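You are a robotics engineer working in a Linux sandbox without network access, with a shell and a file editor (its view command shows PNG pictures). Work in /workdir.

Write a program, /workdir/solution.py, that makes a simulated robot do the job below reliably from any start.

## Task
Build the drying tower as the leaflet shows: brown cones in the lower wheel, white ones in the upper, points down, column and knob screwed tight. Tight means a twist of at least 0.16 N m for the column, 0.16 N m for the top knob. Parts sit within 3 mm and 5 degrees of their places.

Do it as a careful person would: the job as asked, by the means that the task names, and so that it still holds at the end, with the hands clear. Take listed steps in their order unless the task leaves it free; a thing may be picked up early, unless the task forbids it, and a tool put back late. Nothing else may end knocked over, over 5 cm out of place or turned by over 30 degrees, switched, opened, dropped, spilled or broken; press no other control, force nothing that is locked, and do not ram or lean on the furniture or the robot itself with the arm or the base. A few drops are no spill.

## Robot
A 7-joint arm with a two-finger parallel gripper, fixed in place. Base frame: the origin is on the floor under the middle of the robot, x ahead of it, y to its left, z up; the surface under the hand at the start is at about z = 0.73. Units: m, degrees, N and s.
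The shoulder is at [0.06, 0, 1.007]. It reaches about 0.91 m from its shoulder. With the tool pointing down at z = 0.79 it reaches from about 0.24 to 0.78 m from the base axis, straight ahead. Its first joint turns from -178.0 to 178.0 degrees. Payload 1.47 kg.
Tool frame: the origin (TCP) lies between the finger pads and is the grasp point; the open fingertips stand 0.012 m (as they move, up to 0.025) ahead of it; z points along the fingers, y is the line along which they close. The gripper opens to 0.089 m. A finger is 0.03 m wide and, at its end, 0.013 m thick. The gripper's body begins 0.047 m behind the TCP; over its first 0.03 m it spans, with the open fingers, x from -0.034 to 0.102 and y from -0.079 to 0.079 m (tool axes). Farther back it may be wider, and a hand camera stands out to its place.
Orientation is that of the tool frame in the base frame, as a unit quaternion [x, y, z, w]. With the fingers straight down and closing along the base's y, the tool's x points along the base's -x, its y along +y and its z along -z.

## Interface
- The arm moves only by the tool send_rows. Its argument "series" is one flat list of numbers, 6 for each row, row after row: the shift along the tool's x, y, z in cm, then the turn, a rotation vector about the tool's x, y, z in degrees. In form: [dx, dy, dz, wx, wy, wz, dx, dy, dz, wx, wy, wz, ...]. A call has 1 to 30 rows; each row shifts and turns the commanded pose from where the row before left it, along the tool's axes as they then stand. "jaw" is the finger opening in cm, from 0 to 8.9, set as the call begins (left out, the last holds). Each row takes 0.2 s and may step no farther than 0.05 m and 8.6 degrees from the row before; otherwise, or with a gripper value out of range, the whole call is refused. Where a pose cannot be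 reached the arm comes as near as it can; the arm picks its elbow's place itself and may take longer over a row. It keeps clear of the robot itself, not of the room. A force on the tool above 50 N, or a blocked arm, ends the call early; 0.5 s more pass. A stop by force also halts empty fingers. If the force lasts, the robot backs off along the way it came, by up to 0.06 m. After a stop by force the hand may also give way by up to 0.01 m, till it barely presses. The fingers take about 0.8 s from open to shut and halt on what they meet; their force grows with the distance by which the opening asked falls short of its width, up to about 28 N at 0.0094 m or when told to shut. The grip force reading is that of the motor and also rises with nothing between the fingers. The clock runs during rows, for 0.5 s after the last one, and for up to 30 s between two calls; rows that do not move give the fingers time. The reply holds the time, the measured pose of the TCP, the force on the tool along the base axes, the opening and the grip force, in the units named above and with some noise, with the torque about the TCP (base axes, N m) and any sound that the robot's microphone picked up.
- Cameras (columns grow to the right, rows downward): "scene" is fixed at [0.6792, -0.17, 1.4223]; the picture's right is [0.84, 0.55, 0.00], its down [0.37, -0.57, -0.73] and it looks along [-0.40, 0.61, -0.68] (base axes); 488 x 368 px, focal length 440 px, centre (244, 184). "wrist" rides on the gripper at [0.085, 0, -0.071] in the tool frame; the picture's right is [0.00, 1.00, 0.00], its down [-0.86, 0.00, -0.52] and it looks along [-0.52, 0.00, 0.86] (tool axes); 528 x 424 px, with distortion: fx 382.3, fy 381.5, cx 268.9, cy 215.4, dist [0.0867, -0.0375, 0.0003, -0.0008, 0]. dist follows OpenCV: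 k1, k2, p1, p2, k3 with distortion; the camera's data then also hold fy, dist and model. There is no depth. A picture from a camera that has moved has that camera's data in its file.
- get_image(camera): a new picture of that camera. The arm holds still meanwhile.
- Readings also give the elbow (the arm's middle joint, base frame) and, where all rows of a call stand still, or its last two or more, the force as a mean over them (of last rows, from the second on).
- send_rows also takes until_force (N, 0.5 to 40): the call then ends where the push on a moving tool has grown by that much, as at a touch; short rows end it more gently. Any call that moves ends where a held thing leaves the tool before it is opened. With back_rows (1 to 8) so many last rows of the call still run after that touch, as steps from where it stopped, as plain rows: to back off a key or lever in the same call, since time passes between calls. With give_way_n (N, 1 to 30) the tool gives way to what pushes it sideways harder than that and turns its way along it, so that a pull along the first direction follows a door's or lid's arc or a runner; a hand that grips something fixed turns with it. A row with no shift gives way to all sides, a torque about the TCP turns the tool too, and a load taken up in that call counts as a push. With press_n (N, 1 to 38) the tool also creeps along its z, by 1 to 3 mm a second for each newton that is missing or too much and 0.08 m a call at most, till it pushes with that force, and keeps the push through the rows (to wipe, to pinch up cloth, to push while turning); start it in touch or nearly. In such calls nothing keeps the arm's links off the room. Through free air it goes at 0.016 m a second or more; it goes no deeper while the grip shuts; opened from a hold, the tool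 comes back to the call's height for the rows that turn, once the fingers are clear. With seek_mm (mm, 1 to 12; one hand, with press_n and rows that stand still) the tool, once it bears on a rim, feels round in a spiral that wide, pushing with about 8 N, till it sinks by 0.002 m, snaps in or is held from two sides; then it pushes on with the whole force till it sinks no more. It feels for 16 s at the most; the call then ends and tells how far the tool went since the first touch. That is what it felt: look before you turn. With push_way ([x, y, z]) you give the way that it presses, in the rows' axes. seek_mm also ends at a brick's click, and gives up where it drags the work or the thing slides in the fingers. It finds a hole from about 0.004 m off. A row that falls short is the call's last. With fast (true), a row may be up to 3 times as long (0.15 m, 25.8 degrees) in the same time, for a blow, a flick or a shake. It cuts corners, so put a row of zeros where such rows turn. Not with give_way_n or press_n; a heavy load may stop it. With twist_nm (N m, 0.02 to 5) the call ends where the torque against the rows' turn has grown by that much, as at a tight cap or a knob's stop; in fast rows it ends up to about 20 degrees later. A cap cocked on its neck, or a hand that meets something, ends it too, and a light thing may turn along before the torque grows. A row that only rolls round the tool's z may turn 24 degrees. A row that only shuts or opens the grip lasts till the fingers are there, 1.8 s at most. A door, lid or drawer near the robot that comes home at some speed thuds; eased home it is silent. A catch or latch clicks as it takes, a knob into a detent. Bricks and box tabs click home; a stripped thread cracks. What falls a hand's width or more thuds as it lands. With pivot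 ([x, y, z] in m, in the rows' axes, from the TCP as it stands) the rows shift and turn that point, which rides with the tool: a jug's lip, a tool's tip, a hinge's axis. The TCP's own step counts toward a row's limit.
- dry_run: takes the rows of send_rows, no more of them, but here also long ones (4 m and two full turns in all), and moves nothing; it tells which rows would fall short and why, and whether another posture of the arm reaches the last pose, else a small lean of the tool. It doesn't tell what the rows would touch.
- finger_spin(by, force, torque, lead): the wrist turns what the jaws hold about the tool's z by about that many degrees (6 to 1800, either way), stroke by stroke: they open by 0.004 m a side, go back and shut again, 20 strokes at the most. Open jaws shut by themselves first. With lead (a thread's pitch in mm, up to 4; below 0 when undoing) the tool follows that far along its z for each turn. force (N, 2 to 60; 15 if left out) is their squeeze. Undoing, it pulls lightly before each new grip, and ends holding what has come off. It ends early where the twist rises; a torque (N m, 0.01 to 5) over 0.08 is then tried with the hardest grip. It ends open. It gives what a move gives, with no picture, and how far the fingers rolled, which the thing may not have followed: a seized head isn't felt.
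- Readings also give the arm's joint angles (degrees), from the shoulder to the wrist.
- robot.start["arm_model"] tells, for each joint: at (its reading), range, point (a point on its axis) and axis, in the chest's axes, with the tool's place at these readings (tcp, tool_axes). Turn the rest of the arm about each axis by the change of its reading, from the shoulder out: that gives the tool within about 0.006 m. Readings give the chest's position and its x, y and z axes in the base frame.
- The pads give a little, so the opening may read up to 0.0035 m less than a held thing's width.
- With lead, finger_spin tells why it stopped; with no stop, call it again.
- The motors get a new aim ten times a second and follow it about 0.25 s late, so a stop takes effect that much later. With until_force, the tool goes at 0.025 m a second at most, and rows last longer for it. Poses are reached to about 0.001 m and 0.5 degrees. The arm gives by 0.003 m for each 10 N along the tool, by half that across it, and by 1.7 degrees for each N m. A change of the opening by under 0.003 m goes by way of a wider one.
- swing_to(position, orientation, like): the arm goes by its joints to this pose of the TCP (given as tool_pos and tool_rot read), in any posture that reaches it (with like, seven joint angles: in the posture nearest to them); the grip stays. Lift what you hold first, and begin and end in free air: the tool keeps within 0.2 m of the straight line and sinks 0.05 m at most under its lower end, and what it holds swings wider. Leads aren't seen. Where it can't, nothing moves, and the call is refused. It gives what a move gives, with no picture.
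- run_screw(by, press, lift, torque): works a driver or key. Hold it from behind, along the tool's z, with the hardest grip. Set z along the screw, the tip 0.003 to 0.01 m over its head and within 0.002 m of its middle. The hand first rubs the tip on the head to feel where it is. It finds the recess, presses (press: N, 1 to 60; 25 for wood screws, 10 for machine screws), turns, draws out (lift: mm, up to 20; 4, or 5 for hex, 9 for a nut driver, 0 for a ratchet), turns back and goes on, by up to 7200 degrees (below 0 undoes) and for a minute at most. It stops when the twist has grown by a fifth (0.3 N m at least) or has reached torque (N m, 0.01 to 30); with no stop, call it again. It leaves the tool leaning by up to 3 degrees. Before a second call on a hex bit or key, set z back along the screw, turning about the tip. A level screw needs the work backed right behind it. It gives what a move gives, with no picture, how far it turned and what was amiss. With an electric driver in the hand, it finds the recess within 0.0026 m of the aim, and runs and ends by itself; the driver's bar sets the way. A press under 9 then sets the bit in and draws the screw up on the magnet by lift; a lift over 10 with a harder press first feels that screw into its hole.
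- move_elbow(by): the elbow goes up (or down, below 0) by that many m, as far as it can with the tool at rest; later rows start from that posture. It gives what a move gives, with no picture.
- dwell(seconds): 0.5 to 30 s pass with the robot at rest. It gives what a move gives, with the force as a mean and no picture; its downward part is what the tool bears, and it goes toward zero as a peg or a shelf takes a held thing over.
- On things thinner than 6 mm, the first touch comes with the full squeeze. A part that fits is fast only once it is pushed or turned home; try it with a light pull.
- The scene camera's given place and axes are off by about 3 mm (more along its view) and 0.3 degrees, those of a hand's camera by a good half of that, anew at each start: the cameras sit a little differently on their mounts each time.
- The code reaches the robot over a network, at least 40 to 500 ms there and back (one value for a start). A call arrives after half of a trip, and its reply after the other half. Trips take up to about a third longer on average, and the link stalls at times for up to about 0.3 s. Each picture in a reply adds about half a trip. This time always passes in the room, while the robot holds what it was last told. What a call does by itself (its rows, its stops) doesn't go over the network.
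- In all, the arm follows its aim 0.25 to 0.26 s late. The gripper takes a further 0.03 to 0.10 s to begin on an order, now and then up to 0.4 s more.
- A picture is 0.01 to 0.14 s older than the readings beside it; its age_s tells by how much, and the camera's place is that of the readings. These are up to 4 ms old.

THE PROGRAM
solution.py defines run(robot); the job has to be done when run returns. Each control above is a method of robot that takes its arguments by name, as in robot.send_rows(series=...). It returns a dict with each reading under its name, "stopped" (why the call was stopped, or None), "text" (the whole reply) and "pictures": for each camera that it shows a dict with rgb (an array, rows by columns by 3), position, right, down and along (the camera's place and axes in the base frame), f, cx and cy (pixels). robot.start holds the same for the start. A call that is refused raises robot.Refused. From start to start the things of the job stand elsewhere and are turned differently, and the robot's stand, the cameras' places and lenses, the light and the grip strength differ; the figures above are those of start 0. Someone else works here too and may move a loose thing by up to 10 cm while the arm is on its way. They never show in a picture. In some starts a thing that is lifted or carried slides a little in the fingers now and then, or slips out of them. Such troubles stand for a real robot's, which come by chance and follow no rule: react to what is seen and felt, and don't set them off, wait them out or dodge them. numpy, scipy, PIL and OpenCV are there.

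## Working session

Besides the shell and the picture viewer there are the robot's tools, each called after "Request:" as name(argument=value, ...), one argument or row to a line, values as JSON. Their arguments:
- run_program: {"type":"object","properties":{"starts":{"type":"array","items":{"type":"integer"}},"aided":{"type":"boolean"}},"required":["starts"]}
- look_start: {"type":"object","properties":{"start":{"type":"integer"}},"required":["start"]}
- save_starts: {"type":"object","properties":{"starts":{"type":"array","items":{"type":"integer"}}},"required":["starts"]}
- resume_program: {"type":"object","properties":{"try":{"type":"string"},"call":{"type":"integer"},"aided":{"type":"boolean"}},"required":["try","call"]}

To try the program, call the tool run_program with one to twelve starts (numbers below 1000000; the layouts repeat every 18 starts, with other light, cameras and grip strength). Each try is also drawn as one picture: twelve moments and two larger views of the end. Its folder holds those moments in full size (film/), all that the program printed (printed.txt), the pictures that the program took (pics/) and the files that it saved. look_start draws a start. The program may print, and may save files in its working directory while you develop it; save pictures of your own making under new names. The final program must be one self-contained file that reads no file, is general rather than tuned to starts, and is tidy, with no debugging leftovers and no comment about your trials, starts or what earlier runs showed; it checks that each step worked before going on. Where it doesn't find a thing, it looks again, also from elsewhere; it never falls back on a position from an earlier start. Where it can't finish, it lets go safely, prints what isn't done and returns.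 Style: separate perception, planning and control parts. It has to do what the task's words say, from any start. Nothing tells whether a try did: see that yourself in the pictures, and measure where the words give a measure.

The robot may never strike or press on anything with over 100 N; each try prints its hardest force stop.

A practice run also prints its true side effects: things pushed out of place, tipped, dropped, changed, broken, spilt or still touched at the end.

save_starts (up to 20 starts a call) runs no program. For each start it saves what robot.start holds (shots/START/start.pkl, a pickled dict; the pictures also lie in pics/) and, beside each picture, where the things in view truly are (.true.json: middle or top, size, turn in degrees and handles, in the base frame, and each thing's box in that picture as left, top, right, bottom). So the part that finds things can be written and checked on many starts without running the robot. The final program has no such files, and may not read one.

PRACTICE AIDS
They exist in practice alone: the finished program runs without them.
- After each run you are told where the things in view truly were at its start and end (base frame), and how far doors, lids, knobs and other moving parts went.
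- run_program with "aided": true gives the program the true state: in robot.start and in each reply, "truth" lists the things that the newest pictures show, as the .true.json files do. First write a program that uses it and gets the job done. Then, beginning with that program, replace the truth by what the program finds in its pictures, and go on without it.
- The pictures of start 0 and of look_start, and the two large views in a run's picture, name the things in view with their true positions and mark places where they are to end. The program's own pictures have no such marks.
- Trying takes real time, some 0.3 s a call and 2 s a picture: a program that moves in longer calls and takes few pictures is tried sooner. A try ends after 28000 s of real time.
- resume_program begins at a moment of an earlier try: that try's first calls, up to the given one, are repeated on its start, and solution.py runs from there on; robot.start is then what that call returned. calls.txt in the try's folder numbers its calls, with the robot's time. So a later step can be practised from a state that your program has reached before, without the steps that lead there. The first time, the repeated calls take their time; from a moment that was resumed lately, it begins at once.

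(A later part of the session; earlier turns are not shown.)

```bash
cd /workdir; cat src/p4*.py
```

```text
# ======================================================================================
# Planning
# ======================================================================================

SHOULDER_HEIGHT, UPPER_ARM, FOREARM, ARM_LENGTH, ARM_RADIUS = 1.007, 0.2977, 0.3512, 0.637, 0.07


class Posture:
    """The arm with its elbow up and its tool at a pose. Places are counted from the shoulder."""

    ORIGIN = at_height(SHOULDER, SHOULDER_HEIGHT)

    def __init__(self, tool):
        self.across, _, self.along = tool.rotation.as_matrix().T
        self.flange = tool.position - 0.247 * self.along - self.ORIGIN
        self.wrist = self.flange
        self.forearm = unit(heading(bearing(self.flange)) - 0.7 * UP)
        for _ in range(6):
            self.offset = unit(self.forearm - (self.forearm @ self.along) * self.along)
            before, self.wrist = self.wrist, self.flange - 0.076 * self.offset
            span, out = np.linalg.norm(self.wrist), heading(bearing(self.wrist))
            cosine = (span ** 2 + FOREARM ** 2 - UPPER_ARM ** 2) / (2 * span * FOREARM)
            slope = np.arcsin(self.wrist[2] / span) - np.arccos(min(cosine, 1.0))
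            self.elbow = self.wrist - FOREARM * (np.cos(slope) * out + np.sin(slope) * UP)
            self.dip = 0.2225 - slope
            self.forearm = np.cos(self.dip) * out - np.sin(self.dip) * UP
            self.settled = np.linalg.norm(self.wrist - before) < 0.001
            if self.settled:
                break

    def joints(self):
        turn = bearing(self.wrist)
        lean = np.degrees(np.arctan2(self.elbow @ heading(turn), self.elbow[2])) - 10.16
        inward = -np.sin(self.dip) * heading(turn) - np.cos(self.dip) * UP
        wrist = np.degrees([np.arctan2(self.along @ heading(turn + 90), self.along @ inward),
                            np.arccos(np.clip(self.along @ self.forearm, -1, 1)),
                            np.arctan2(np.cross(self.offset, self.across) @ self.along, self.offset @ self.across)])
        return [float(angle) for angle in (turn, lean, 0.0, 90 - lean + np.degrees(self.dip), *wrist)]

    @property
    def plain(self):
        """Whether the wrist is well bent and the forearm not turned over."""
        return self.settled and self.joints[5] > 15 and abs(self.joints[4]) < 105

    @property
    def spine(self):
        """Points along the middle of the forearm and the wrist, in the base frame."""
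        return self.ORIGIN + np.vstack([np.linspace(self.elbow, self.wrist, 11)[3:],
                                        np.linspace(self.wrist, self.flange, 4)[1:]])


@dataclass(frozen=True)
class Aim:
    """A tool pose with the fingers closing along a level line.

    The roll is the bearing of the camera's side, counted from straight outward.
    The pitch swings the fingers from straight down toward that side.
    """

    position: np.ndarray
    roll: float = 0.0
    pitch: float = 0.0

    @staticmethod
    def of(pose):
        side = bearing(pose.rotation.apply([0.0, 1.0, 0.0])) + 90
        pitch = np.degrees(np.arctan2(pose.axis @ heading(side), -pose.axis[2]))
        return Aim(pose.position, wrap(side - azimuth(pose.position)), float(pitch))

    @staticmethod
    def facing(side, pitch, point, place):
        """The aim with the camera toward this bearing that puts a point of the tool frame on a place."""
        position = place - Aim(place, side - azimuth(place), pitch).pose.rotation.apply(point)
        return Aim(position, wrap(side - azimuth(position)), pitch)

    @property
    def side(self):
        return azimuth(self.position) + self.roll

    def pose(self):
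        return Pose(self.position, Rotation.from_euler("ZYX", [self.side, -self.pitch, 180], degrees=True))

    def shifted(self, offset):
        """The same orientation in the room at another place."""
        position = self.position + offset
        return Aim(position, self.roll + wrap(azimuth(self.position) - azimuth(position)), self.pitch)

    def backed(self, distance):
        return self.shifted(-distance * self.pose.axis)

    def raised(self, height):
        return self.shifted(height * UP)

    def posture(self):
        return Posture(self.pose)

    @property
    def reachable(self):
        wrist = self.posture.wrist
        return (np.linalg.norm(wrist) <= ARM_LENGTH and np.hypot(*wrist[:2]) > 0.16 and reach_of(self.position) > 0.2
                and self.posture.plain and max(abs(self.roll), abs(self.posture.joints[6])) <= 160)

    def pulled_in(self):
        """The aim, pitched less and moved level toward the shoulder as far as the wrist and the arm's length demand."""
        aim = self
        while abs(aim.pitch) > 4 and not aim.posture.plain:
            aim = replace(aim, pitch=aim.pitch - 4 * np.sign(aim.pitch))
        for _ in range(4):
            excess = np.linalg.norm(aim.posture.wrist) - ARM_LENGTH
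            if excess > 0:
                aim = aim.shifted(-1.1 * excess * heading(bearing(aim.posture.wrist)))
        return aim

    def toward(self, other, share):
        return Aim(self.position + share * (other.position - self.position),
                   self.roll + share * (other.roll - self.roll), self.pitch + share * (other.pitch - self.pitch))

    def line_to(self, other, step, turn=7.5):
        """Aims on the straight way to the other, no farther apart than the step and the turn."""
        length = np.linalg.norm(other.position - self.position)
        swept = abs(other.roll - self.roll) + np.degrees(length / min(reach_of(self.position), reach_of(other.position)))
        count = max(int(np.ceil(max(length / step, np.hypot(swept, other.pitch - self.pitch) / turn))), 1)
        return [self.toward(other, (k + 1) / count) for k in range(count)]


@dataclass(frozen=True)
class Handle:
    """How a part is held, and from how far it is looked at before."""

    heights: tuple      # places on its axis where it may be gripped, the best first
    depth: float        # how far the fingertips reach past that place when it stands
    wide: float         # opening on the way in and out
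    squeeze: float      # by how much the opening that is asked for falls short of its width
    standoff: float


CONE_HANDLE = Handle((0.073, 0.06, 0.047, 0.032, 0.018), 0.008, 0.023, 0.0035, 0.09)
HANDLES = {WHEEL: Handle((0.034,), 0.007, 0.05, 0.032, 0.12),
           COLUMN: Handle((0.055, 0.04, 0.025), 0.008, 0.045, 0.024, 0.12),
           KNOB: Handle((0.013,), 0.006, 0.048, 0.029, 0.12),
           BROWN: CONE_HANDLE,
           WHITE: CONE_HANDLE}


@dataclass(frozen=True)
class Seat:
    """A place for a part. The part meets it this much higher and slides down from there."""

    pose: Pose
    entry: float = 0.0
    keyed: bool = False     # whether a wheel's holes have to point as the pose says


@dataclass(frozen=True)
class Grasp:
    """Where the fingers take a part, how wide it is there, and the shift that frees it."""

    aim: Aim
    width: float
    way_out: np.ndarray


def sides(pose, step=15):
    """Bearings of the camera's side that keep the pose's axis between the fingers, with its lean that way."""
    if not 4 < pose.lean < 176:
        return [(azimuth(pose.position) + roll, 180.0 * (pose.lean > 90)) for roll in range(-150, 151, step)]
    return [(bearing(pose.axis), pose.lean), (bearing(pose.axis) + 180, -pose.lean)]


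def pad_point(pitch, depth, width):
    """The middle of the level line across the finger pad that lies this far over the pad's lowest corner."""
    sine, cosine = max(abs(np.sin(np.radians(pitch))), 1e-6), np.cos(np.radians(pitch))
    across = (np.clip((depth - 0.02 * cosine) / sine, 0, 0.03) + min(depth / sine, 0.03)) / 2
    return [np.sign(pitch) * (across - 0.015), 0.0, fingertip(width) - (depth - across * sine) / cosine]


def holds(body):
    """The ways to take a body: the cost of the pitch and of the place on the body, the aim and the width."""
    handle = HANDLES[body.shape]
    upright = body.pose.lean < 4
    for rank, height in enumerate(handle.heights[:1] if upright else handle.heights):
        width = 2 * float(np.interp(height + 0.004, *body.shape.profile.T))
        depth = handle.depth if abs(body.pose.axis[2]) > 0.8 else width / 2 - 0.0018
        for side, lean in sides(body.pose):
            in_line = [] if upright or abs(lean) > 40 else [-lean]
            for pitch in [*in_line, *range(-40, 81, 10)]:
                if body.shape is not WHEEL or abs(pitch + lean) < 35:
                    aim = Aim.facing(side, pitch, pad_point(pitch, depth, width), body.point(height))
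                    yield abs(pitch) / 15 + rank / 2, aim, width


def placing(held, pose, side, lean=0.0):
    """The aim, with the camera toward this side, that brings a held body to a pose's place and lean."""
    slant = np.degrees(np.arctan2(held.pose.axis[0], -held.pose.axis[2]))
    return Aim.facing(side, wrap(slant - lean), held.position, pose.position)


def placings(held, seat):
    """The ways to bring a held body to a seat."""
    if not seat.keyed:
        return [placing(held, seat.pose, side, lean) for side, lean in sides(seat.pose, 10)]
    first = seat.pose.yaw - (placing(held, seat.pose, 0.0).pose * held.pose).yaw
    return [placing(held, seat.pose, first + k * HOLE_STEP) for k in range(5)]


@functools.lru_cache(maxsize=32)
def hand_skin(*openings):
    """Points on the faces of the hand's boxes, at each of these openings."""
    points = []
    for box in {box for opening in openings for box in hand_boxes(opening)}:
        grid = np.stack(np.meshgrid(*(np.linspace(a, b, int(abs(b - a) / 0.012) + 2) for a, b in box)), axis=-1)
        points.append(grid[np.isclose(grid[..., None], box).any(axis=(-1, -2))])
    return np.vstack(points)


class Planner:
    """Chooses grasps, placings and ways that keep the hand clear of what is on the table."""

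    MARGIN = 0.015
    UNDERSIDE = ARM_RADIUS * np.vstack([-UP, circle(0.5, -0.87, 6), circle(0.87, -0.5, 10)])

    def __init__(self, bodies, surroundings):
        self.bodies, self.surroundings, self.table = bodies, surroundings, surroundings.table
        self.solid = np.vstack([np.empty((0, 3)), *(body.pose.apply(body.shape.skin) for body in bodies)])
        self.skyline = self.relief(self.solid, 0.004)

    def canopy(self):
        """The relief that ways through the air keep above."""
        return np.maximum(self.relief(self.solid, self.MARGIN), self.relief(self.surroundings.tall, 0.01)) + self.MARGIN

    def without(self, *bodies):
        return Planner([body for body in self.bodies if body not in bodies], self.surroundings)

    def relief(self, points, margin):
        """A map of the highest point within the margin around each cell of the table."""
        heights = np.full(self.table.cells.shape[:2], TABLE, np.float32)
        np.maximum.at(heights, self.table.index(points), points[:, 2])
        return cv2.dilate(heights, disc_kernel(margin / self.table.CELL + 0.5))

    def sunk(self, relief, aim, opening, held=None):
        """By how much the forearm, the hand or what is between its fingers lies under a relief; below zero if over it."""
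        opening = round(opening, 3)
        hand = ([hand_skin(opening), held.pose.apply(held.shape.skin)] if held
                else [hand_skin(opening, 0.55 * opening, 0.1 * opening)])
        arm = aim.posture.spine[:, None] + self.UNDERSIDE
        points = np.vstack([aim.pose.apply(np.vstack(hand)), *arm])
        return float((relief[self.table.index(points)] - points[:, 2]).max())

    @staticmethod
    def gaps(points, aim, opening):
        """Distance of the points from each piece of the hand and from the forearm."""
        boxes, spine = np.array(hand_boxes(opening))[..., None], aim.posture.spine
        local = aim.pose.rotation.as_matrix().T @ (points - aim.position).T
        local = np.ascontiguousarray(local[:, (local[2] < 0.06) & (np.abs(local[0]) < 0.17) & (np.abs(local[1]) < 0.15)])
        beyond = np.abs(local - boxes.mean(axis=2)) - np.ptp(boxes, axis=2) / 2
        high = points[points[:, 2] > spine[:, 2].min() - ARM_RADIUS - 0.03]
        return np.append(beyond.max(axis=1).min(axis=1, initial=1.0), cdist(high, spine).min(initial=1.0) - ARM_RADIUS)

    def crowding(self, aim, opening):
        """A cost that grows as the hand nears things; infinite where it would touch a known one."""
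        over_table = min(aim.pose.apply(hand_skin(round(opening, 3)))[:, 2].min(),
                         aim.posture.spine[:, 2].min() - ARM_RADIUS) - TABLE
        gaps = np.append(self.gaps(self.solid, aim, opening), over_table) if over_table > 0.0007 else np.zeros(1)
        if gaps.min() < 0.0007:
            return np.inf
        doubtful = self.gaps(self.surroundings.tall, aim, opening).min()
        return np.exp(-gaps / 0.005).sum() + 2 * np.exp(-max(doubtful, -0.03) / self.MARGIN)

    def passage(self, aim, shift, opening, held=None):
        """The crowding on the straight way from the aim; infinite unless there is open sky at its end."""
        if self.sunk(self.skyline, aim.shifted(shift), opening, held) > 0 or not aim.shifted(shift / 3).reachable:
            return np.inf
        count = int(np.linalg.norm(shift) / 0.02) + 1
        return max(self.crowding(aim.shifted(shift * (k + 1) / count), opening) for k in range(count))

    def way_out(self, aim, width, held):
        """The cheapest shift that frees a gripped body, with its cost: upward, or else out from under something."""
        for height in (0.03, 0.06):
            cost = self.passage(aim, height * UP, width, held)
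            if cost < np.inf:
                return cost / 2, height * UP
        best, body = (np.inf, None), Body(held.shape, aim.pose * held.pose)
        for shift in (0.06 * heading(aim.side + turn) + 0.01 * UP for turn in range(0, 360, 45)):
            if all(body.distance(self.solid - shift * share).min() > -0.002 for share in np.linspace(0.15, 1, 7)):
                best = min(best, (1 + self.passage(aim, shift, width, held), shift), key=lambda option: option[0])
        return best

    @staticmethod
    def twist(aim, roll):
        """The cost of a wrist that is rolled far, or far from where it was."""
        return abs(aim.roll) * (0.002 + abs(aim.pitch) / 4000) + abs(aim.roll - roll) * 0.001

    def best_placing(self, held, seats, roll):
        """The cheapest placing of a held body on any of the seats: cost, aim and seat."""
        wide, best = HANDLES[held.shape].wide, (np.inf, None, None)
        options = [(self.twist(aim, roll) + abs(aim.pitch) / 30, aim, seat)
                   for seat in seats for aim in placings(held, seat) if -62 < aim.pitch < 82]
        for cost, aim, seat in sorted(options, key=lambda option: option[0]):
            rise = (seat.entry + self.MARGIN) * UP
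            if cost < best[0] and aim.reachable and aim.shifted(rise).reachable:
                cost += self.crowding(aim, wide)
                if cost < best[0]:
                    cost += max(self.passage(aim, shift, wide) for shift in (rise, -0.045 * aim.pose.axis)) / 2
                if cost < best[0]:
                    best = (cost, aim, seat)
        return best

    def grasps(self, body, roll, wanted):
        """The wanted grasps of a body that the hand can get into and out of, with their costs, roughly cheapest first."""
        handle, rest = HANDLES[body.shape], self.without(body)
        options = [(cost + self.twist(aim, roll), aim, width) for cost, aim, width in holds(body)]
        for cost, aim, width in sorted(options, key=lambda option: option[0]):
            held = Body(body.shape, aim.pose.inverse() * body.pose)
            if aim.reachable and wanted(cost, held):
                cost += self.crowding(aim, handle.wide)
                if wanted(cost, held):
                    cost += self.passage(aim, -handle.standoff * aim.pose.axis, handle.wide) / 2
                if wanted(cost, held):
                    extra, shift = rest.way_out(aim, width, held)
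                    if wanted(cost + extra, held):
                        yield cost + extra, Grasp(aim, width, shift), held

    def best_grasp(self, body, seats, roll, straight=False):
        """The cheapest grasp from which the body can go to one of the seats, or None.

        A straight grasp has the body's axis along the tool's, as screwing needs it.
        """
        rest, best, onward = self.without(body), (np.inf, None), {}

        def kind(held):
            return tuple(np.round(np.append(held.position * 300, held.pose.axis * 10)))

        def wanted(cost, held):
            return cost + onward.get(kind(held), 0.0) < best[0] and not (straight and held.pose.lean < 177)

        for cost, grasp, held in self.grasps(body, roll, wanted):
            if kind(held) not in onward:
                onward[kind(held)] = rest.best_placing(held, seats, grasp.aim.roll)[0]
            if wanted(cost, held):
                best = (cost + onward[kind(held)], grasp)
        return best[1]

    def route(self, start, goal, opening, held=None):
        """A clear way as three legs: up, across and down. A part is carried low, and over bare table."""
        relief = self.canopy if held else self.canopy + self.MARGIN
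        vias = [[]]
        if level_distance(start.position, goal.position) > 0.05:
            vias += [[start.position + length * heading(angle)]
                     for length in (0.07, 0.14) for angle in range(0, 360, 30)]
        ways = [self.contour(start, goal, via, relief, opening, held)
                for via in vias if all(reach_of(place) > 0.28 for place in via)]
        clutter = cv2.blur((self.skyline > TABLE) + 3.0 * (self.surroundings.room == 0), (41, 41))

        def cost(way):
            places = np.array([(aim.pose * held.pose if held else aim).position for aim in (start, *way, goal)])
            exposure = 15 * (places[:, 2] - TABLE) + 8 * clutter[self.table.index(places)] * bool(held)
            return np.linalg.norm(np.diff(places, axis=0), axis=1) @ (1 + (exposure[1:] + exposure[:-1]) / 2)

        way = min(ways, key=cost)
        return [[aim.pulled_in() for aim in start.line_to(start.raised(way[0].position[2] - start.position[2]), 0.035)],
                way[:0:-2][::-1],
                [aim.pulled_in() for aim in goal.raised(way[-1].position[2] - goal.position[2]).line_to(goal, 0.035)]]

    def contour(self, start, goal, vias, relief, opening, held):
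        """Aims from over the start to over the goal that stay above the relief, with one rise and one fall."""
        corners = np.array([at_height(place, 0.0) for place in (start.position, *vias, goal.position)])
        marks = np.append(0, np.cumsum(np.linalg.norm(np.diff(corners, axis=0), axis=1) + 1e-6))
        turn = np.hypot(goal.roll - start.roll, goal.pitch - start.pitch)
        along = np.linspace(0, marks[-1], int(max(marks[-1] / 0.013, turn / 3.5)) + 2)
        level = [replace(start.toward(goal, mark / marks[-1]), position=np.array([np.interp(mark, marks, x) for x in corners.T]))
                 for mark in along]
        heights = np.full(len(level), min(start.position[2], goal.position[2]))
        heights[[0, -1]] = start.position[2], goal.position[2]
        for _ in range(2):
            way = [aim.raised(height).pulled_in() for aim, height in zip(level, heights)]
            heights += np.maximum([self.sunk(relief, aim, opening, held) for aim in way], 0)
            heights = np.minimum(np.maximum.accumulate(heights), np.maximum.accumulate(heights[::-1])[::-1])
            heights = (heights - 1.3 * np.abs(along - along[:, None])).max(axis=1)
        return [aim.raised(height).pulled_in() for aim, height in zip(level, heights)]

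    def in_the_clear(self, aim, opening):
        """An aim near this one that the arm reaches with room around the hand; rather aside than higher up."""
        shifts = [np.zeros(3), *(length * heading(angle) for length in (0.04, 0.08, 0.13) for angle in range(0, 360, 45))]
        options = [aim.shifted(shift).pulled_in() for shift in shifts]
        for _ in range(2):
            options = [option.raised(max(self.sunk(self.canopy, option, opening), 0)).pulled_in() for option in options]
        return min(options, key=lambda option: np.linalg.norm((option.position - aim.position) * [1, 1, 1.5])
                   + (not option.reachable))

    def free_spots(self, radius, near, count=6):
        """Bare places well within reach that have this much room around them, the nearest first."""
        spots = np.array([at_height(SHOULDER, TABLE) + reach * heading(azimuth(near) + turn)
                          for reach in np.arange(0.34, 0.65, 0.03) for turn in range(-90, 91, 4)])
        room = self.surroundings.room_at(spots)
        for body in self.bodies:
            room = np.minimum(room, body.distance(spots + 0.008 * UP))
        merit = np.minimum(room - radius, 0.06) * 6 - np.linalg.norm(spots - near, axis=1)
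        chosen = []
        for k in np.argsort(-merit):
            if room[k] > radius and all(level_distance(spots[k], spot) > 0.05 for spot in chosen):
                chosen.append(spots[k])
        return chosen[:count]

    def stands(self, shape, slots, near):
        """Seats off the tower where a part can stand: free slots for a cone, bare table for the others."""
        if shape in CONES:
            return [Seat(slot, BLOCK.height - BLOCK_SLOTS[0][2]) for slot in slots
                    if Body(shape, slot.shifted(0.03 * UP)).distance(self.solid).min() > 0.002]
        return [Seat(Pose(spot)) for spot in self.free_spots(shape.radius + 0.035, near)]

    def beds(self, shape, near):
        """Seats where a part lies across the arm's reach, from where it can be stood up."""
        spots = self.free_spots(0.07, at_height(SHOULDER, TABLE) + 0.48 * heading(azimuth(near)))
        return [Seat(Body.along(shape, spot + (shape.radius + 0.0015) * UP, heading(azimuth(spot) + turn)).pose)
                for spot in spots if shape is not WHEEL for turn in (-100, -60, 60, 100)]


def tower_seat(tower, hole):
    """The seat of the tower's next part. A wheel's holes lie over those below, or one points outward."""
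    step = STEPS[tower.done]
    if step.shape is WHEEL:
        tower = tower.turned(tower.done > 0, tower.yaws[0] if tower.done else azimuth(tower.position))
    return Seat(tower.place(tower.done, hole), step.entry, keyed=step.shape is WHEEL)


def tower_seats(tower, loose):
    """The seats for the tower's next part that no loose body covers, by their holes."""
    points = np.vstack([np.zeros(3), *(body.pose.apply(body.shape.skin) for body in loose)])
    seats = {hole: tower_seat(tower, hole) for hole in tower.open_holes()}
    return {hole: seat for hole, seat in seats.items()
            if Body(STEPS[tower.done].shape, seat.pose).distance(points).min() > 0}


def is_engaged(body, tower):
    """Whether a part that is to be screwed on next already sits on its stud."""
    step, offset = STEPS[tower.done], body.position - tower.place(tower.done).position
    return bool(step.torque) and body.pose.lean < 4 and np.hypot(*offset[:2]) < 0.003 and offset[2] < step.entry - 0.0015


@dataclass(frozen=True)
class Move:
    """A part to take, its grasp, and the seats off the tower where it may go; none if it is to be mounted."""

    body: Body
    grasp: Grasp
    seats: tuple = ()


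class Strategy:
    """Decides which part to move next for the leaflet's current step, and where to."""

    def __init__(self, scene, roll):
        self.scene, self.roll, self.step = scene, roll, STEPS[scene.tower.done]
        self.planner = Planner(scene.bodies, scene.surroundings)

    def next_move(self):
        """Fallen parts go first, while there is most room around them; of the others the farthest. May be None."""
        parts = sorted((body for body in self.scene.loose if body.shape is self.step.shape),
                       key=lambda body: -reach_of(body.position))
        groups = [[body for body in parts if self.scene.stands_ready(body) == ready] for ready in (False, True)]
        moves = (way(self.planner, body) for group in groups
                 for way in (self.to_tower, self.aside, self.room_for) for body in group)
        return next((move for move in moves if move), None)

    def to_tower(self, planner, body):
        seats = tower_seats(self.scene.tower, besides(self.scene.loose, body)).values()
        grasp = planner.best_grasp(body, seats, self.roll, straight=bool(self.step.torque))
        return grasp and Move(body, grasp)

    def aside(self, planner, body, wanted=None):
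        """A move to a better place off the tower, out of the way of a wanted move."""
        for seats in (planner.stands(body.shape, self.scene.slots, body.middle), planner.beds(body.shape, body.middle)):
            seats = tuple(seat for seat in seats if not (wanted and self.hinders(Body(body.shape, seat.pose), wanted)))
            grasp = planner.best_grasp(body, seats, self.roll) if seats else None
            if grasp:
                return Move(body, grasp, seats)
        return None

    def hinders(self, other, move):
        alone, handle, aim = Planner([other], self.scene.surroundings), HANDLES[move.body.shape], move.grasp.aim
        held = Body(move.body.shape, aim.pose.inverse() * move.body.pose)
        return np.isinf(alone.crowding(aim, handle.wide) + alone.passage(aim, -handle.standoff * aim.pose.axis, handle.wide)
                        + alone.passage(aim, move.grasp.way_out, move.grasp.width, held))

    def room_for(self, planner, body):
        """A move of a neighbour that keeps the hand from a body."""
        movable = [other for other in self.scene.loose if other.shape is not BLOCK and other is not body]
        movable += self.scene.tower.cones if self.step.shape in CONES else []
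        movable.sort(key=lambda other: body.distance(other.pose.apply(other.shape.skin)).min())
        for count in (1, 2, 4, 10):
            freed = planner.without(*movable[:count])
            wanted = self.to_tower(freed, body) or self.aside(freed, body)
            for other in movable[:count] if wanted else []:
                if self.hinders(other, wanted):
                    due = other.shape is self.step.shape and other in self.scene.loose
                    move = (due and self.to_tower(planner, other)) or self.aside(planner, other, wanted)
                    if move:
                        return move
        return None
```

```bash
cd /workdir; cat src/p5*.py src/p6*.py
```

```text
# ======================================================================================
# Control
# ======================================================================================

class Setback(Exception):
    """A step did not work out, but the job may go on after a new look at the table."""


class Refusal(Setback):
    """The robot would not make a call; nothing has moved."""


class Arm:
    """The robot's calls. Rows are relative, so the commanded pose is tracked here."""

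    def __init__(self, robot):
        self.robot = robot
        self.mount = np.zeros(6)
        self.read(robot.start)
        self.commanded, self.exact = self.tool, False
        self.jaw, self.width = self.opening, None   # the opening asked for, and the width of a firm hold

    def read(self, reply):
        self.tool = Pose(np.array(reply["tool_pos"]), Rotation.from_quat(reply["tool_rot"]))
        self.opening, self.joints = reply["opening"], reply["joint angles"]
        self.stopped = reply.get("stopped") or ""

    def call(self, control, ends_at=None, **arguments):
        """Makes a call that should leave the commanded pose at `ends_at`. Tells whether it ran to its end."""
        try:
            self.read(getattr(self.robot, control)(**arguments))
        except self.robot.Refused as refusal:
            raise Refusal(f"the robot refused a call: {refusal}") from refusal
        if self.stopped or ends_at is None:
            self.commanded, self.exact = self.tool, False
        else:
            self.commanded = ends_at
        if self.width and (self.opening < 0.87 * self.width or "left the tool" in self.stopped):
            self.width = None
            raise Setback("the part slipped in the fingers")
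        return not self.stopped

    @property
    def aim(self):
        """The commanded pose, its roll counted the way that the wrist is wound."""
        aim, wound = Aim.of(self.commanded), self.joints[4] + self.joints[6]
        return replace(aim, roll=wrap(aim.roll + wound) - wound)

    @property
    def contorted(self):
        """Whether the upper arm, the forearm or the wrist has turned over."""
        return abs(self.joints[2]) > 85 or abs(self.joints[4]) > 130 or self.joints[5] < 0

    def send(self, poses, **options):
        """Sends the tool through the poses, a row for each. Tells whether it got to the end."""
        for first in range(0, len(poses), 30):
            way = [self.commanded, *poses[first:first + 30]]
            rows = [a.inverse() * b for a, b in zip(way, way[1:])]
            series = [float(x) for row in rows for x in (*row.position * 100, *row.rotation.as_rotvec(degrees=True))]
            if not self.call("send_rows", way[-1], series=series, **options):
                return False
        return True

    def move(self, *aims, **options):
        """Moves through free air by way of the aims, and eases into the last one."""
        way = [self.aim]
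        for aim in aims:
            way += way[-1].line_to(aim, 0.036, 8.0)
        way[-1:] = [way[-2].toward(way[-1], share) for share in (0.6, 0.85, 0.96, 1.0)]
        if not self.send([aim.pose for aim in way[1:]], **options):
            raise Setback(f"a move was stopped: {self.stopped}")
        if np.linalg.norm(self.tool.position - self.commanded.position) > 0.006:
            self.exact = False
            raise Setback("the arm fell short of its aim")

    def feel(self, offset, force, gentle=0.006):
        """Shifts the tool slowly, and slower still over the last stretch. Tells whether a touch stopped it."""
        start, length, way = self.commanded, np.linalg.norm(offset), unit(offset)
        brisk = max(length - gentle, 0.0)
        marks = [*np.linspace(0, brisk, int(np.ceil(brisk / 0.005)) + 1)[1:],
                 *np.linspace(brisk, length, int(np.ceil((length - brisk) / 0.0015)) + 1)[1:]]
        if self.send([start.shifted(way * mark) for mark in marks], until_force=force):
            return False
        self.commanded = start.shifted(way * ((self.tool.position - start.position) @ way))
        return True

    def seek(self, width):
        """Pushes down lightly and feels round for a hole or a stud. Tells whether it was found."""
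        down = self.commanded.rotation.inv().apply(-UP).tolist()
        self.call("send_rows", series=[0.0] * 48, press_n=6, push_way=down, seek_mm=width * 1000)
        return "it sank" in self.stopped

    def spin(self, angle, torque):
        """Turns what the fingers hold along the kit's thread. Tells whether the twist rose to the torque."""
        self.width = None
        self.call("finger_spin", by=angle, force=15, torque=torque, lead=float(np.sign(angle)) * 1.25)
        return "torque" in self.stopped

    def swing(self, aim, like=None):
        """Goes by the joints to the aim, by default in the plain posture; the commanded pose is then exact."""
        pose, like = aim.pose, like or aim.posture.joints
        if not self.call("swing_to", pose, position=pose.position.tolist(),
                         orientation=pose.rotation.as_quat().tolist(), like=like):
            raise Setback(f"a swing was stopped: {self.stopped}")
        self.exact = True

    def settle(self):
        """Brings a drifted elbow up, and makes the commanded pose exact after a call that left it in doubt."""
        aim = self.aim
        if abs(self.joints[2]) > 20:
            self.call("move_elbow", by=0.3)
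        if not self.exact:
            self.swing(aim, self.joints)

    def grip(self, opening):
        self.jaw, self.width = opening, None
        self.send([self.commanded], jaw=opening * 100)

    def holds_something(self):
        """Shuts the fingers a little more, and tells whether they meet anything."""
        if self.jaw and not self.width:
            self.grip(max(self.jaw - 0.0035, 0.0))
        return self.opening > self.jaw + 0.002

    def look(self):
        picture = self.robot.get_image(camera="wrist")["pictures"]["wrist"]
        return View(picture, self.mount, self.tool, self.opening)


# ======================================================================================
# The job
# ======================================================================================

class Builder:
    """Mounts the parts in the leaflet's order, and checks each step before the next."""

    SURVEYS = [(0.52, (-14, 14, 42, -42)), (0.36, (-35, 0, 35)), (0.62, (0, 30, 60, -30, -60))]
    SURE = 0.3
    PATIENCE = 4

    def __init__(self, robot):
        self.arm, self.scene = Arm(robot), Scene()
        self.held, self.lost_at = None, None
        camera = robot.start["pictures"]["scene"]
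        eye, along = np.array(camera["position"]), np.array(camera["along"])
        self.middle = azimuth(eye + along * (TABLE - eye[2]) / along[2])

    @property
    def planner(self):
        return Planner(self.scene.bodies, self.scene.surroundings)

    @property
    def carried(self):
        return Body(self.held.shape, self.arm.tool * self.held.pose)

    def travel(self, goal, opening=None):
        """Goes up, across and down to the goal. An empty hand takes this opening on the way."""
        if not self.held:
            self.unwind()
        up, across, down = self.planner.route(self.arm.aim, goal, max(opening or 0.0, self.arm.opening), self.held)
        if up[-1].position[2] > self.arm.commanded.position[2] + 0.0005:
            self.arm.move(*up)
        self.arm.settle()
        self.arm.move(*across, **({"jaw": opening * 100} if opening else {}))
        self.arm.settle()
        if np.linalg.norm(down[-1].position - self.arm.commanded.position) > 0.0005:
            self.arm.move(*down)

    def rise(self, height):
        here = self.arm.aim
        if here.position[2] < height:
            self.arm.move(*(aim.pulled_in() for aim in here.line_to(here.raised(height - here.position[2]), 0.035)))

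    def unwind(self):
        """Brings a contorted arm back to its plain posture, high over the table."""
        if self.arm.contorted:
            with contextlib.suppress(Setback):
                self.rise(1.14)
            self.arm.swing(Aim(at_height(SHOULDER, 1.14) + 0.45 * heading(azimuth(self.arm.tool.position))))

    # ---- Finding things

    def survey(self, reach, turns, views):
        """Adds views from above, but keeps to where the table has been seen, for walls stand beyond it."""
        self.rise(1.12)
        self.arm.grip(0.089)
        for turn in turns:
            if len(views) < 2 or table_reaches(views, self.middle + turn * 1.1):
                with contextlib.suppress(Refusal):
                    self.arm.swing(Aim(at_height(SHOULDER, 1.2) + reach * heading(self.middle + turn), 0.0, 31.0))
                    views.append(self.arm.look())
        if not views:
            raise Setback("the table cannot be looked at")

    def inspect(self, place):
        """Looks at a place from four sides. Returns the views."""
        tops = [body.point(body.shape.height)[2] for body in self.scene.bodies
                if level_distance(body.position, place) < 0.15]
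        height = max([0.84, place[2] + 0.06, *tops]) + 0.05
        rolls, views = (-135.0, -45.0, 45.0, 135.0), []
        for roll in rolls[::1 if self.arm.aim.roll < 0 else -1]:
            aim = Aim(at_height(place, height), roll)
            aim = aim.shifted((0.6 * (height - place[2]) - 0.06) * heading(aim.side))
            self.travel(self.planner.in_the_clear(aim, 0.089), 0.089)
            views.append(self.arm.look())
        return views

    def calibrate(self, surveyed):
        """Measures the hand camera's mount and the foot's place, by looking at the foot from four sides."""
        views = self.inspect(self.scene.tower.position + 0.04 * UP)
        wheels = [(body, surveyed) for body in self.scene.loose if body.shape is WHEEL]
        mount = calibrate([(self.scene.tower.disc, views + surveyed), *wheels])
        for view in views + surveyed:
            view.remount(mount)
        foot, share = locate(views, self.scene.tower.disc)
        if share < 0.45 or not mount.any():
            raise Setback("the foot is not where it was")
        self.arm.mount, self.scene.tower = mount, Tower(foot.position)
        self.scene.survey(surveyed, untouched=True)

    def look_for(self, shape, place, body=None):
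        """Looks closely for a part near this place, however it lies. Tells whether it was found.

        A doubtful find, or one off to the side, is looked at once more.
        """
        for _ in range(2):
            body, sure = find_fallen(self.inspect(place), self.scene.tint, shape, self.scene.bodies, place, body)
            if sure < 0.3 or not self.scene.surroundings.covers(body.middle):
                return False
            if sure > 0.5 and level_distance(body.middle, place) < 0.05:
                break
            place = body.middle
        return sure > (0.36 if shape is COLUMN and body.pose.lean < 4 else 0.45) and self.scene.add(body)

    def hunt(self, shape, views, tried):
        """Looks for a missing part where the views hint at it, and where it was lost."""
        centres = [at_height(SHOULDER, TABLE) + 0.52 * heading(self.middle + turn) for turn in (-35, 0, 35)]
        places = hints(views, self.scene, shape, centres if tried or self.lost_at is None else [self.lost_at])
        places[1:1] = [] if self.lost_at is None else [at_height(self.lost_at, TABLE + 0.02)]
        for place in places:
            if all(level_distance(place, other) > 0.05 for other in tried):
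                tried.append(place)
                if self.look_for(shape, place):
                    return True
        return False

    def take_stock(self):
        """Finds the tower and the loose parts, from more and more places while something is missing."""
        views, tried, untouched = [], collections.defaultdict(list), not self.arm.mount.any()
        for reach, turns in self.SURVEYS:
            self.survey(reach, turns, views)
            found = self.scene.survey(views, untouched)
            for shape in [] if untouched else self.scene.missing:
                if self.hunt(shape, views, tried[shape]):
                    self.scene.surroundings = Surroundings(self.scene.surroundings.table, self.scene.bodies)
            if found and not self.scene.missing:
                break
        if not self.scene.tower:
            raise Setback("the tower's foot was not found")
        if untouched:
            self.calibrate(views)

    # ---- Handling a part

    def confirm(self, body, extent):
        """Looks at a loose part and corrects its pose."""
        seen, share = locate([self.arm.look()], body, besides(self.scene.bodies, body), extent)
        if share < self.SURE:
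            raise Setback(f"the {body.shape.name} is not where it was")
        body.pose = seen.pose

    def close_on(self, body, grasp):
        """Goes down to the body, with the grasp following it as the looks correct its pose, and grips it."""
        aim, offset = grasp.aim, grasp.aim.position - body.middle
        self.confirm(body, 0.8)
        aim = aim.shifted(body.middle + offset - aim.position)
        self.arm.move(aim.backed(0.07))
        if self.arm.feel(aim.position - self.arm.commanded.position, 4):
            if np.linalg.norm(aim.position - self.arm.tool.position) > 0.004:
                raise Setback(f"the fingers met something on their way to the {body.shape.name}")
            self.arm.move(self.arm.aim.raised(0.0015))
        before = body.position
        self.confirm(body, 0.4)
        if np.linalg.norm(body.position - before) > 0.003:
            self.arm.feel(body.position - before, 4)
        else:
            body.pose = body.pose.shifted((before - body.position) / 2)
        pose = self.arm.tool.inverse() * body.pose
        self.arm.grip(max(grasp.width - HANDLES[body.shape].squeeze, 0.0))
        if not -0.0025 < self.arm.opening - grasp.width < 0.0032:
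            raise Setback(f"the fingers did not close on the {body.shape.name}")
        self.held, self.arm.width = Body(body.shape, Pose(pose.position * [1, 0, 1], pose.rotation)), self.arm.opening

    def take(self, body, grasp):
        """Grips a body. If that fails, the hand backs out and the body counts as missing."""
        handle = HANDLES[body.shape]
        self.travel(grasp.aim.backed(handle.standoff).pulled_in(), handle.wide)
        start = self.arm.aim
        try:
            self.close_on(body, grasp)
        except Setback:
            self.arm.grip(handle.wide)
            self.arm.move(start)
            raise
        finally:
            self.lost_at = body.middle
            self.scene.remove(body)

    def pick(self, body, grasp):
        """Takes a body and lifts it free."""
        self.take(body, grasp)
        if body.pose.lean < 4 and level_distance(body.position, self.scene.tower.position) > 0.07:
            self.arm.move(self.arm.aim.shifted(grasp.way_out))
        elif self.arm.feel(grasp.way_out, 7, gentle=0.0):
            self.arm.move(grasp.aim)
            self.release()
            raise Setback(f"the {body.shape.name} is caught")

    def check_hold(self):
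        """Looks how the part sits in the fingers now. Returns the view."""
        view = self.arm.look()
        self.held = held_pose(view, self.held, self.scene.bodies)
        return view

    def lower(self, seat, side, lean, force):
        """Lowers the held part onto the seat until it bears. Returns by how much it stands too high."""
        self.arm.move(placing(self.held, seat.pose, side, lean).raised(seat.entry + 0.005))
        self.arm.feel(-(seat.entry + 0.012) * UP, force, gentle=0.012)
        return self.carried.position[2] - seat.pose.position[2]

    def release(self):
        self.lost_at = self.carried.middle
        handle, self.held = HANDLES[self.held.shape], None
        self.arm.grip(handle.wide)
        self.arm.move(self.arm.aim.backed(0.045).pulled_in())

    def set_down(self, seats):
        """Puts the held part down on one of the seats, as a loose part."""
        _, aim, seat = self.planner.best_placing(self.held, seats, self.arm.aim.roll)
        if aim is None:
            raise Setback(f"there is no place to put the {self.held.shape.name} down")
        lean = seat.pose.lean * np.sign(seat.pose.axis @ heading(aim.side))
        for _ in range(3):
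            self.travel(aim.raised(seat.entry + 0.015))
            self.check_hold()
            if self.lower(seat, aim.side, lean, 2.5) < 0.008:
                break
            self.arm.move(aim.raised(seat.entry + 0.015))
        else:
            raise Setback(f"the {self.held.shape.name} cannot be put down")
        body = Body(self.held.shape, Pose(seat.pose.position, self.carried.pose.rotation))
        self.release()
        if seat.pose.lean < 4:
            self.scene.add(settled(body))
        elif not self.look_for(body.shape, body.middle, body):
            raise Setback(f"the {body.shape.name} has rolled away")

    def lay_down(self):
        """Lowers the held part onto bare table, however low it may hang in the fingers, and lets go."""
        self.unwind()
        hanging = self.carried.pose.shifted(-0.6 * self.held.shape.height * UP)
        self.held = Body(self.held.shape, self.arm.tool.inverse() * hanging)
        spots = self.planner.free_spots(0.08, self.arm.tool.position) or [self.arm.tool.position]
        self.travel(Aim(at_height(spots[0], TABLE + 0.17), float(np.clip(self.arm.aim.roll, -90, 90))))
        self.arm.feel(-0.15 * UP, 2.5, gentle=0.0)
        self.release()
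        self.lost_at = spots[0]

    def free_hand(self):
        """Puts down what the hand holds: on a stand if the hold is firm and allows that, or else as it comes."""
        if self.arm.width:
            with contextlib.suppress(Setback):
                self.set_down(self.planner.stands(self.held.shape, self.scene.slots, self.carried.middle))
        if self.held:
            self.lost_at = self.arm.tool.position
            if self.arm.holds_something():
                self.lay_down()
            self.held = None

    def fetch(self, step):
        """Takes a part for this step in a grasp that can mount it, after moving parts about if need be."""
        for _ in range(10):
            move = Strategy(self.scene, self.arm.aim.roll).next_move()
            if move is None:
                break
            if not move.seats and is_engaged(move.body, self.scene.tower):
                self.take(move.body, move.grasp)
                return
            self.pick(move.body, move.grasp)
            if not move.seats:
                return
            self.set_down(move.seats)
        known = [body for body in self.scene.loose if body.shape is step.shape]
        for body in known:
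            if not self.scene.stands_ready(body):
                self.lost_at = body.middle
                self.scene.remove(body)
        raise Setback(f"the {step.shape.name} " + ("cannot be gripped where it is" if known else "was not found"))

    # ---- Mounting a part

    def check_tower(self, views):
        """Corrects the tower's place and the turn of its top wheel, if the views show them well."""
        tower, share = follow_tower(views, self.scene.tower, self.scene.loose + ([self.carried] if self.held else []))
        if share > 0.45:
            self.scene.tower = tower

    def insert(self, step, seat, side):
        """Lowers the held part into its hole or onto its stud. Tells whether it went in."""
        high = self.lower(seat, side, 0.0, 2.5 if step.shape in CONES else 4)
        for _ in range(0 if step.shape in CONES else 2):
            if step.rest + 0.001 < high < step.entry + 0.006:
                if self.arm.seek(0.005) and step.torque:
                    return True
                high = self.carried.position[2] - seat.pose.position[2]
        return -0.005 < high < step.rest + 0.0016

    def screw(self, step):
        """Turns the held part down its thread until it is tight, and lets go."""
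        self.lost_at, self.held = self.carried.middle, None
        for _ in range(4):
            tight = self.arm.spin(1800, step.torque)
            self.arm.grip(HANDLES[step.shape].wide)
            self.arm.move(Aim(at_height(self.scene.tower.position, self.arm.tool.position[2])))
            self.arm.settle()
            if tight:
                break
        self.arm.move(self.arm.aim.raised(0.07))
        if not tight:
            raise Setback(f"the {step.shape.name} did not come tight")

    def bring(self, step):
        """Brings the held part to the tower and into its hole or onto its stud. Returns the hole."""
        seats = tower_seats(self.scene.tower, self.scene.loose)
        _, aim, seat = self.planner.best_placing(self.held, seats.values(), self.arm.aim.roll)
        if aim is None:
            raise Setback(f"the {step.shape.name} cannot reach its place")
        hole = next(hole for hole in seats if seats[hole] is seat)
        for _ in range(3):
            self.travel(aim.raised(step.entry + 0.015))
            self.check_tower([self.check_hold()])
            seat = tower_seat(self.scene.tower, hole)
            aim = min(placings(self.held, seat), key=lambda other: abs(wrap(other.side - aim.side)))
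            if self.insert(step, seat, aim.side):
                return hole
            self.arm.move(self.arm.aim.raised(seat.pose.position[2] + step.entry + 0.015 - self.carried.position[2]))
        raise Setback(f"the {step.shape.name} does not go into its place")

    def mount(self, step):
        """Fits the held part to the tower, and checks that it sits there."""
        hole = None if is_engaged(self.carried, self.scene.tower) else self.bring(step)
        before = tower = self.scene.tower
        if step.shape is WHEEL:
            tower = tower.turned(tower.done > 0, self.carried.pose.yaw)
        if step.torque:
            self.screw(step)
        else:
            self.release()
        self.scene.tower = replace(tower, holes=(*tower.holes, hole))
        if not self.sits([self.arm.look()]) and not self.sits(self.inspect(self.scene.tower.bodies[-1].middle)):
            self.scene.tower = before
            raise Setback(f"the {step.shape.name} does not sit in its place")

    def sits(self, views):
        """Whether the views show the part mounted last in its place."""
        self.check_tower(views)
        return in_place(views, self.scene.tower.bodies[-1], self.scene.bodies)

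    def final_check(self):
        """Looks at the finished tower from four sides."""
        views = self.inspect(self.scene.tower.disc.middle)
        self.check_tower(views)
        for body in self.scene.tower.cones:
            if not in_place(views, body, self.scene.bodies):
                self.lost_at = body.middle
                self.scene.remove(body)
                raise Setback(f"a {body.shape.name} is out of its place")

    # ---- The whole job

    def recover(self):
        """Frees the hand and finds everything anew."""
        self.free_hand()
        self.unwind()
        self.take_stock()

    def build(self):
        """Works through the leaflet. Returns the last setback if the job had to be given up."""
        setbacks, setback, unsure = collections.Counter(), None, True
        while max(setbacks.values(), default=0) < self.PATIENCE:
            try:
                if unsure:
                    self.recover()
                unsure = False
                if self.scene.tower.done == len(STEPS):
                    return self.final_check()
                step = STEPS[self.scene.tower.done]
                self.fetch(step)
                self.mount(step)
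            except Setback as error:
                setback, unsure = error, True
                setbacks[self.scene.tower and self.scene.tower.done, str(error)] += 1
        return setback

    def withdraw(self):
        """Lets go of what is still held, as low as possible, and takes the hand clear."""
        with contextlib.suppress(Setback):
            self.free_hand()
        with contextlib.suppress(Setback):
            if self.held:
                self.arm.feel((TABLE - self.arm.tool.position[2]) * UP, 3)
                self.release()
        with contextlib.suppress(Setback):
            self.rise(1.05)


def run(robot):
    builder = Builder(robot)
    setback = builder.build()
    builder.withdraw()
    if setback:
        left = STEPS[builder.scene.tower.done if builder.scene.tower else 0:]
        print(f"Not finished, because {setback}. Not mounted: {', '.join(s.shape.name for s in left) or 'nothing'}.")
    else:
        print("The drying tower is built.")
```

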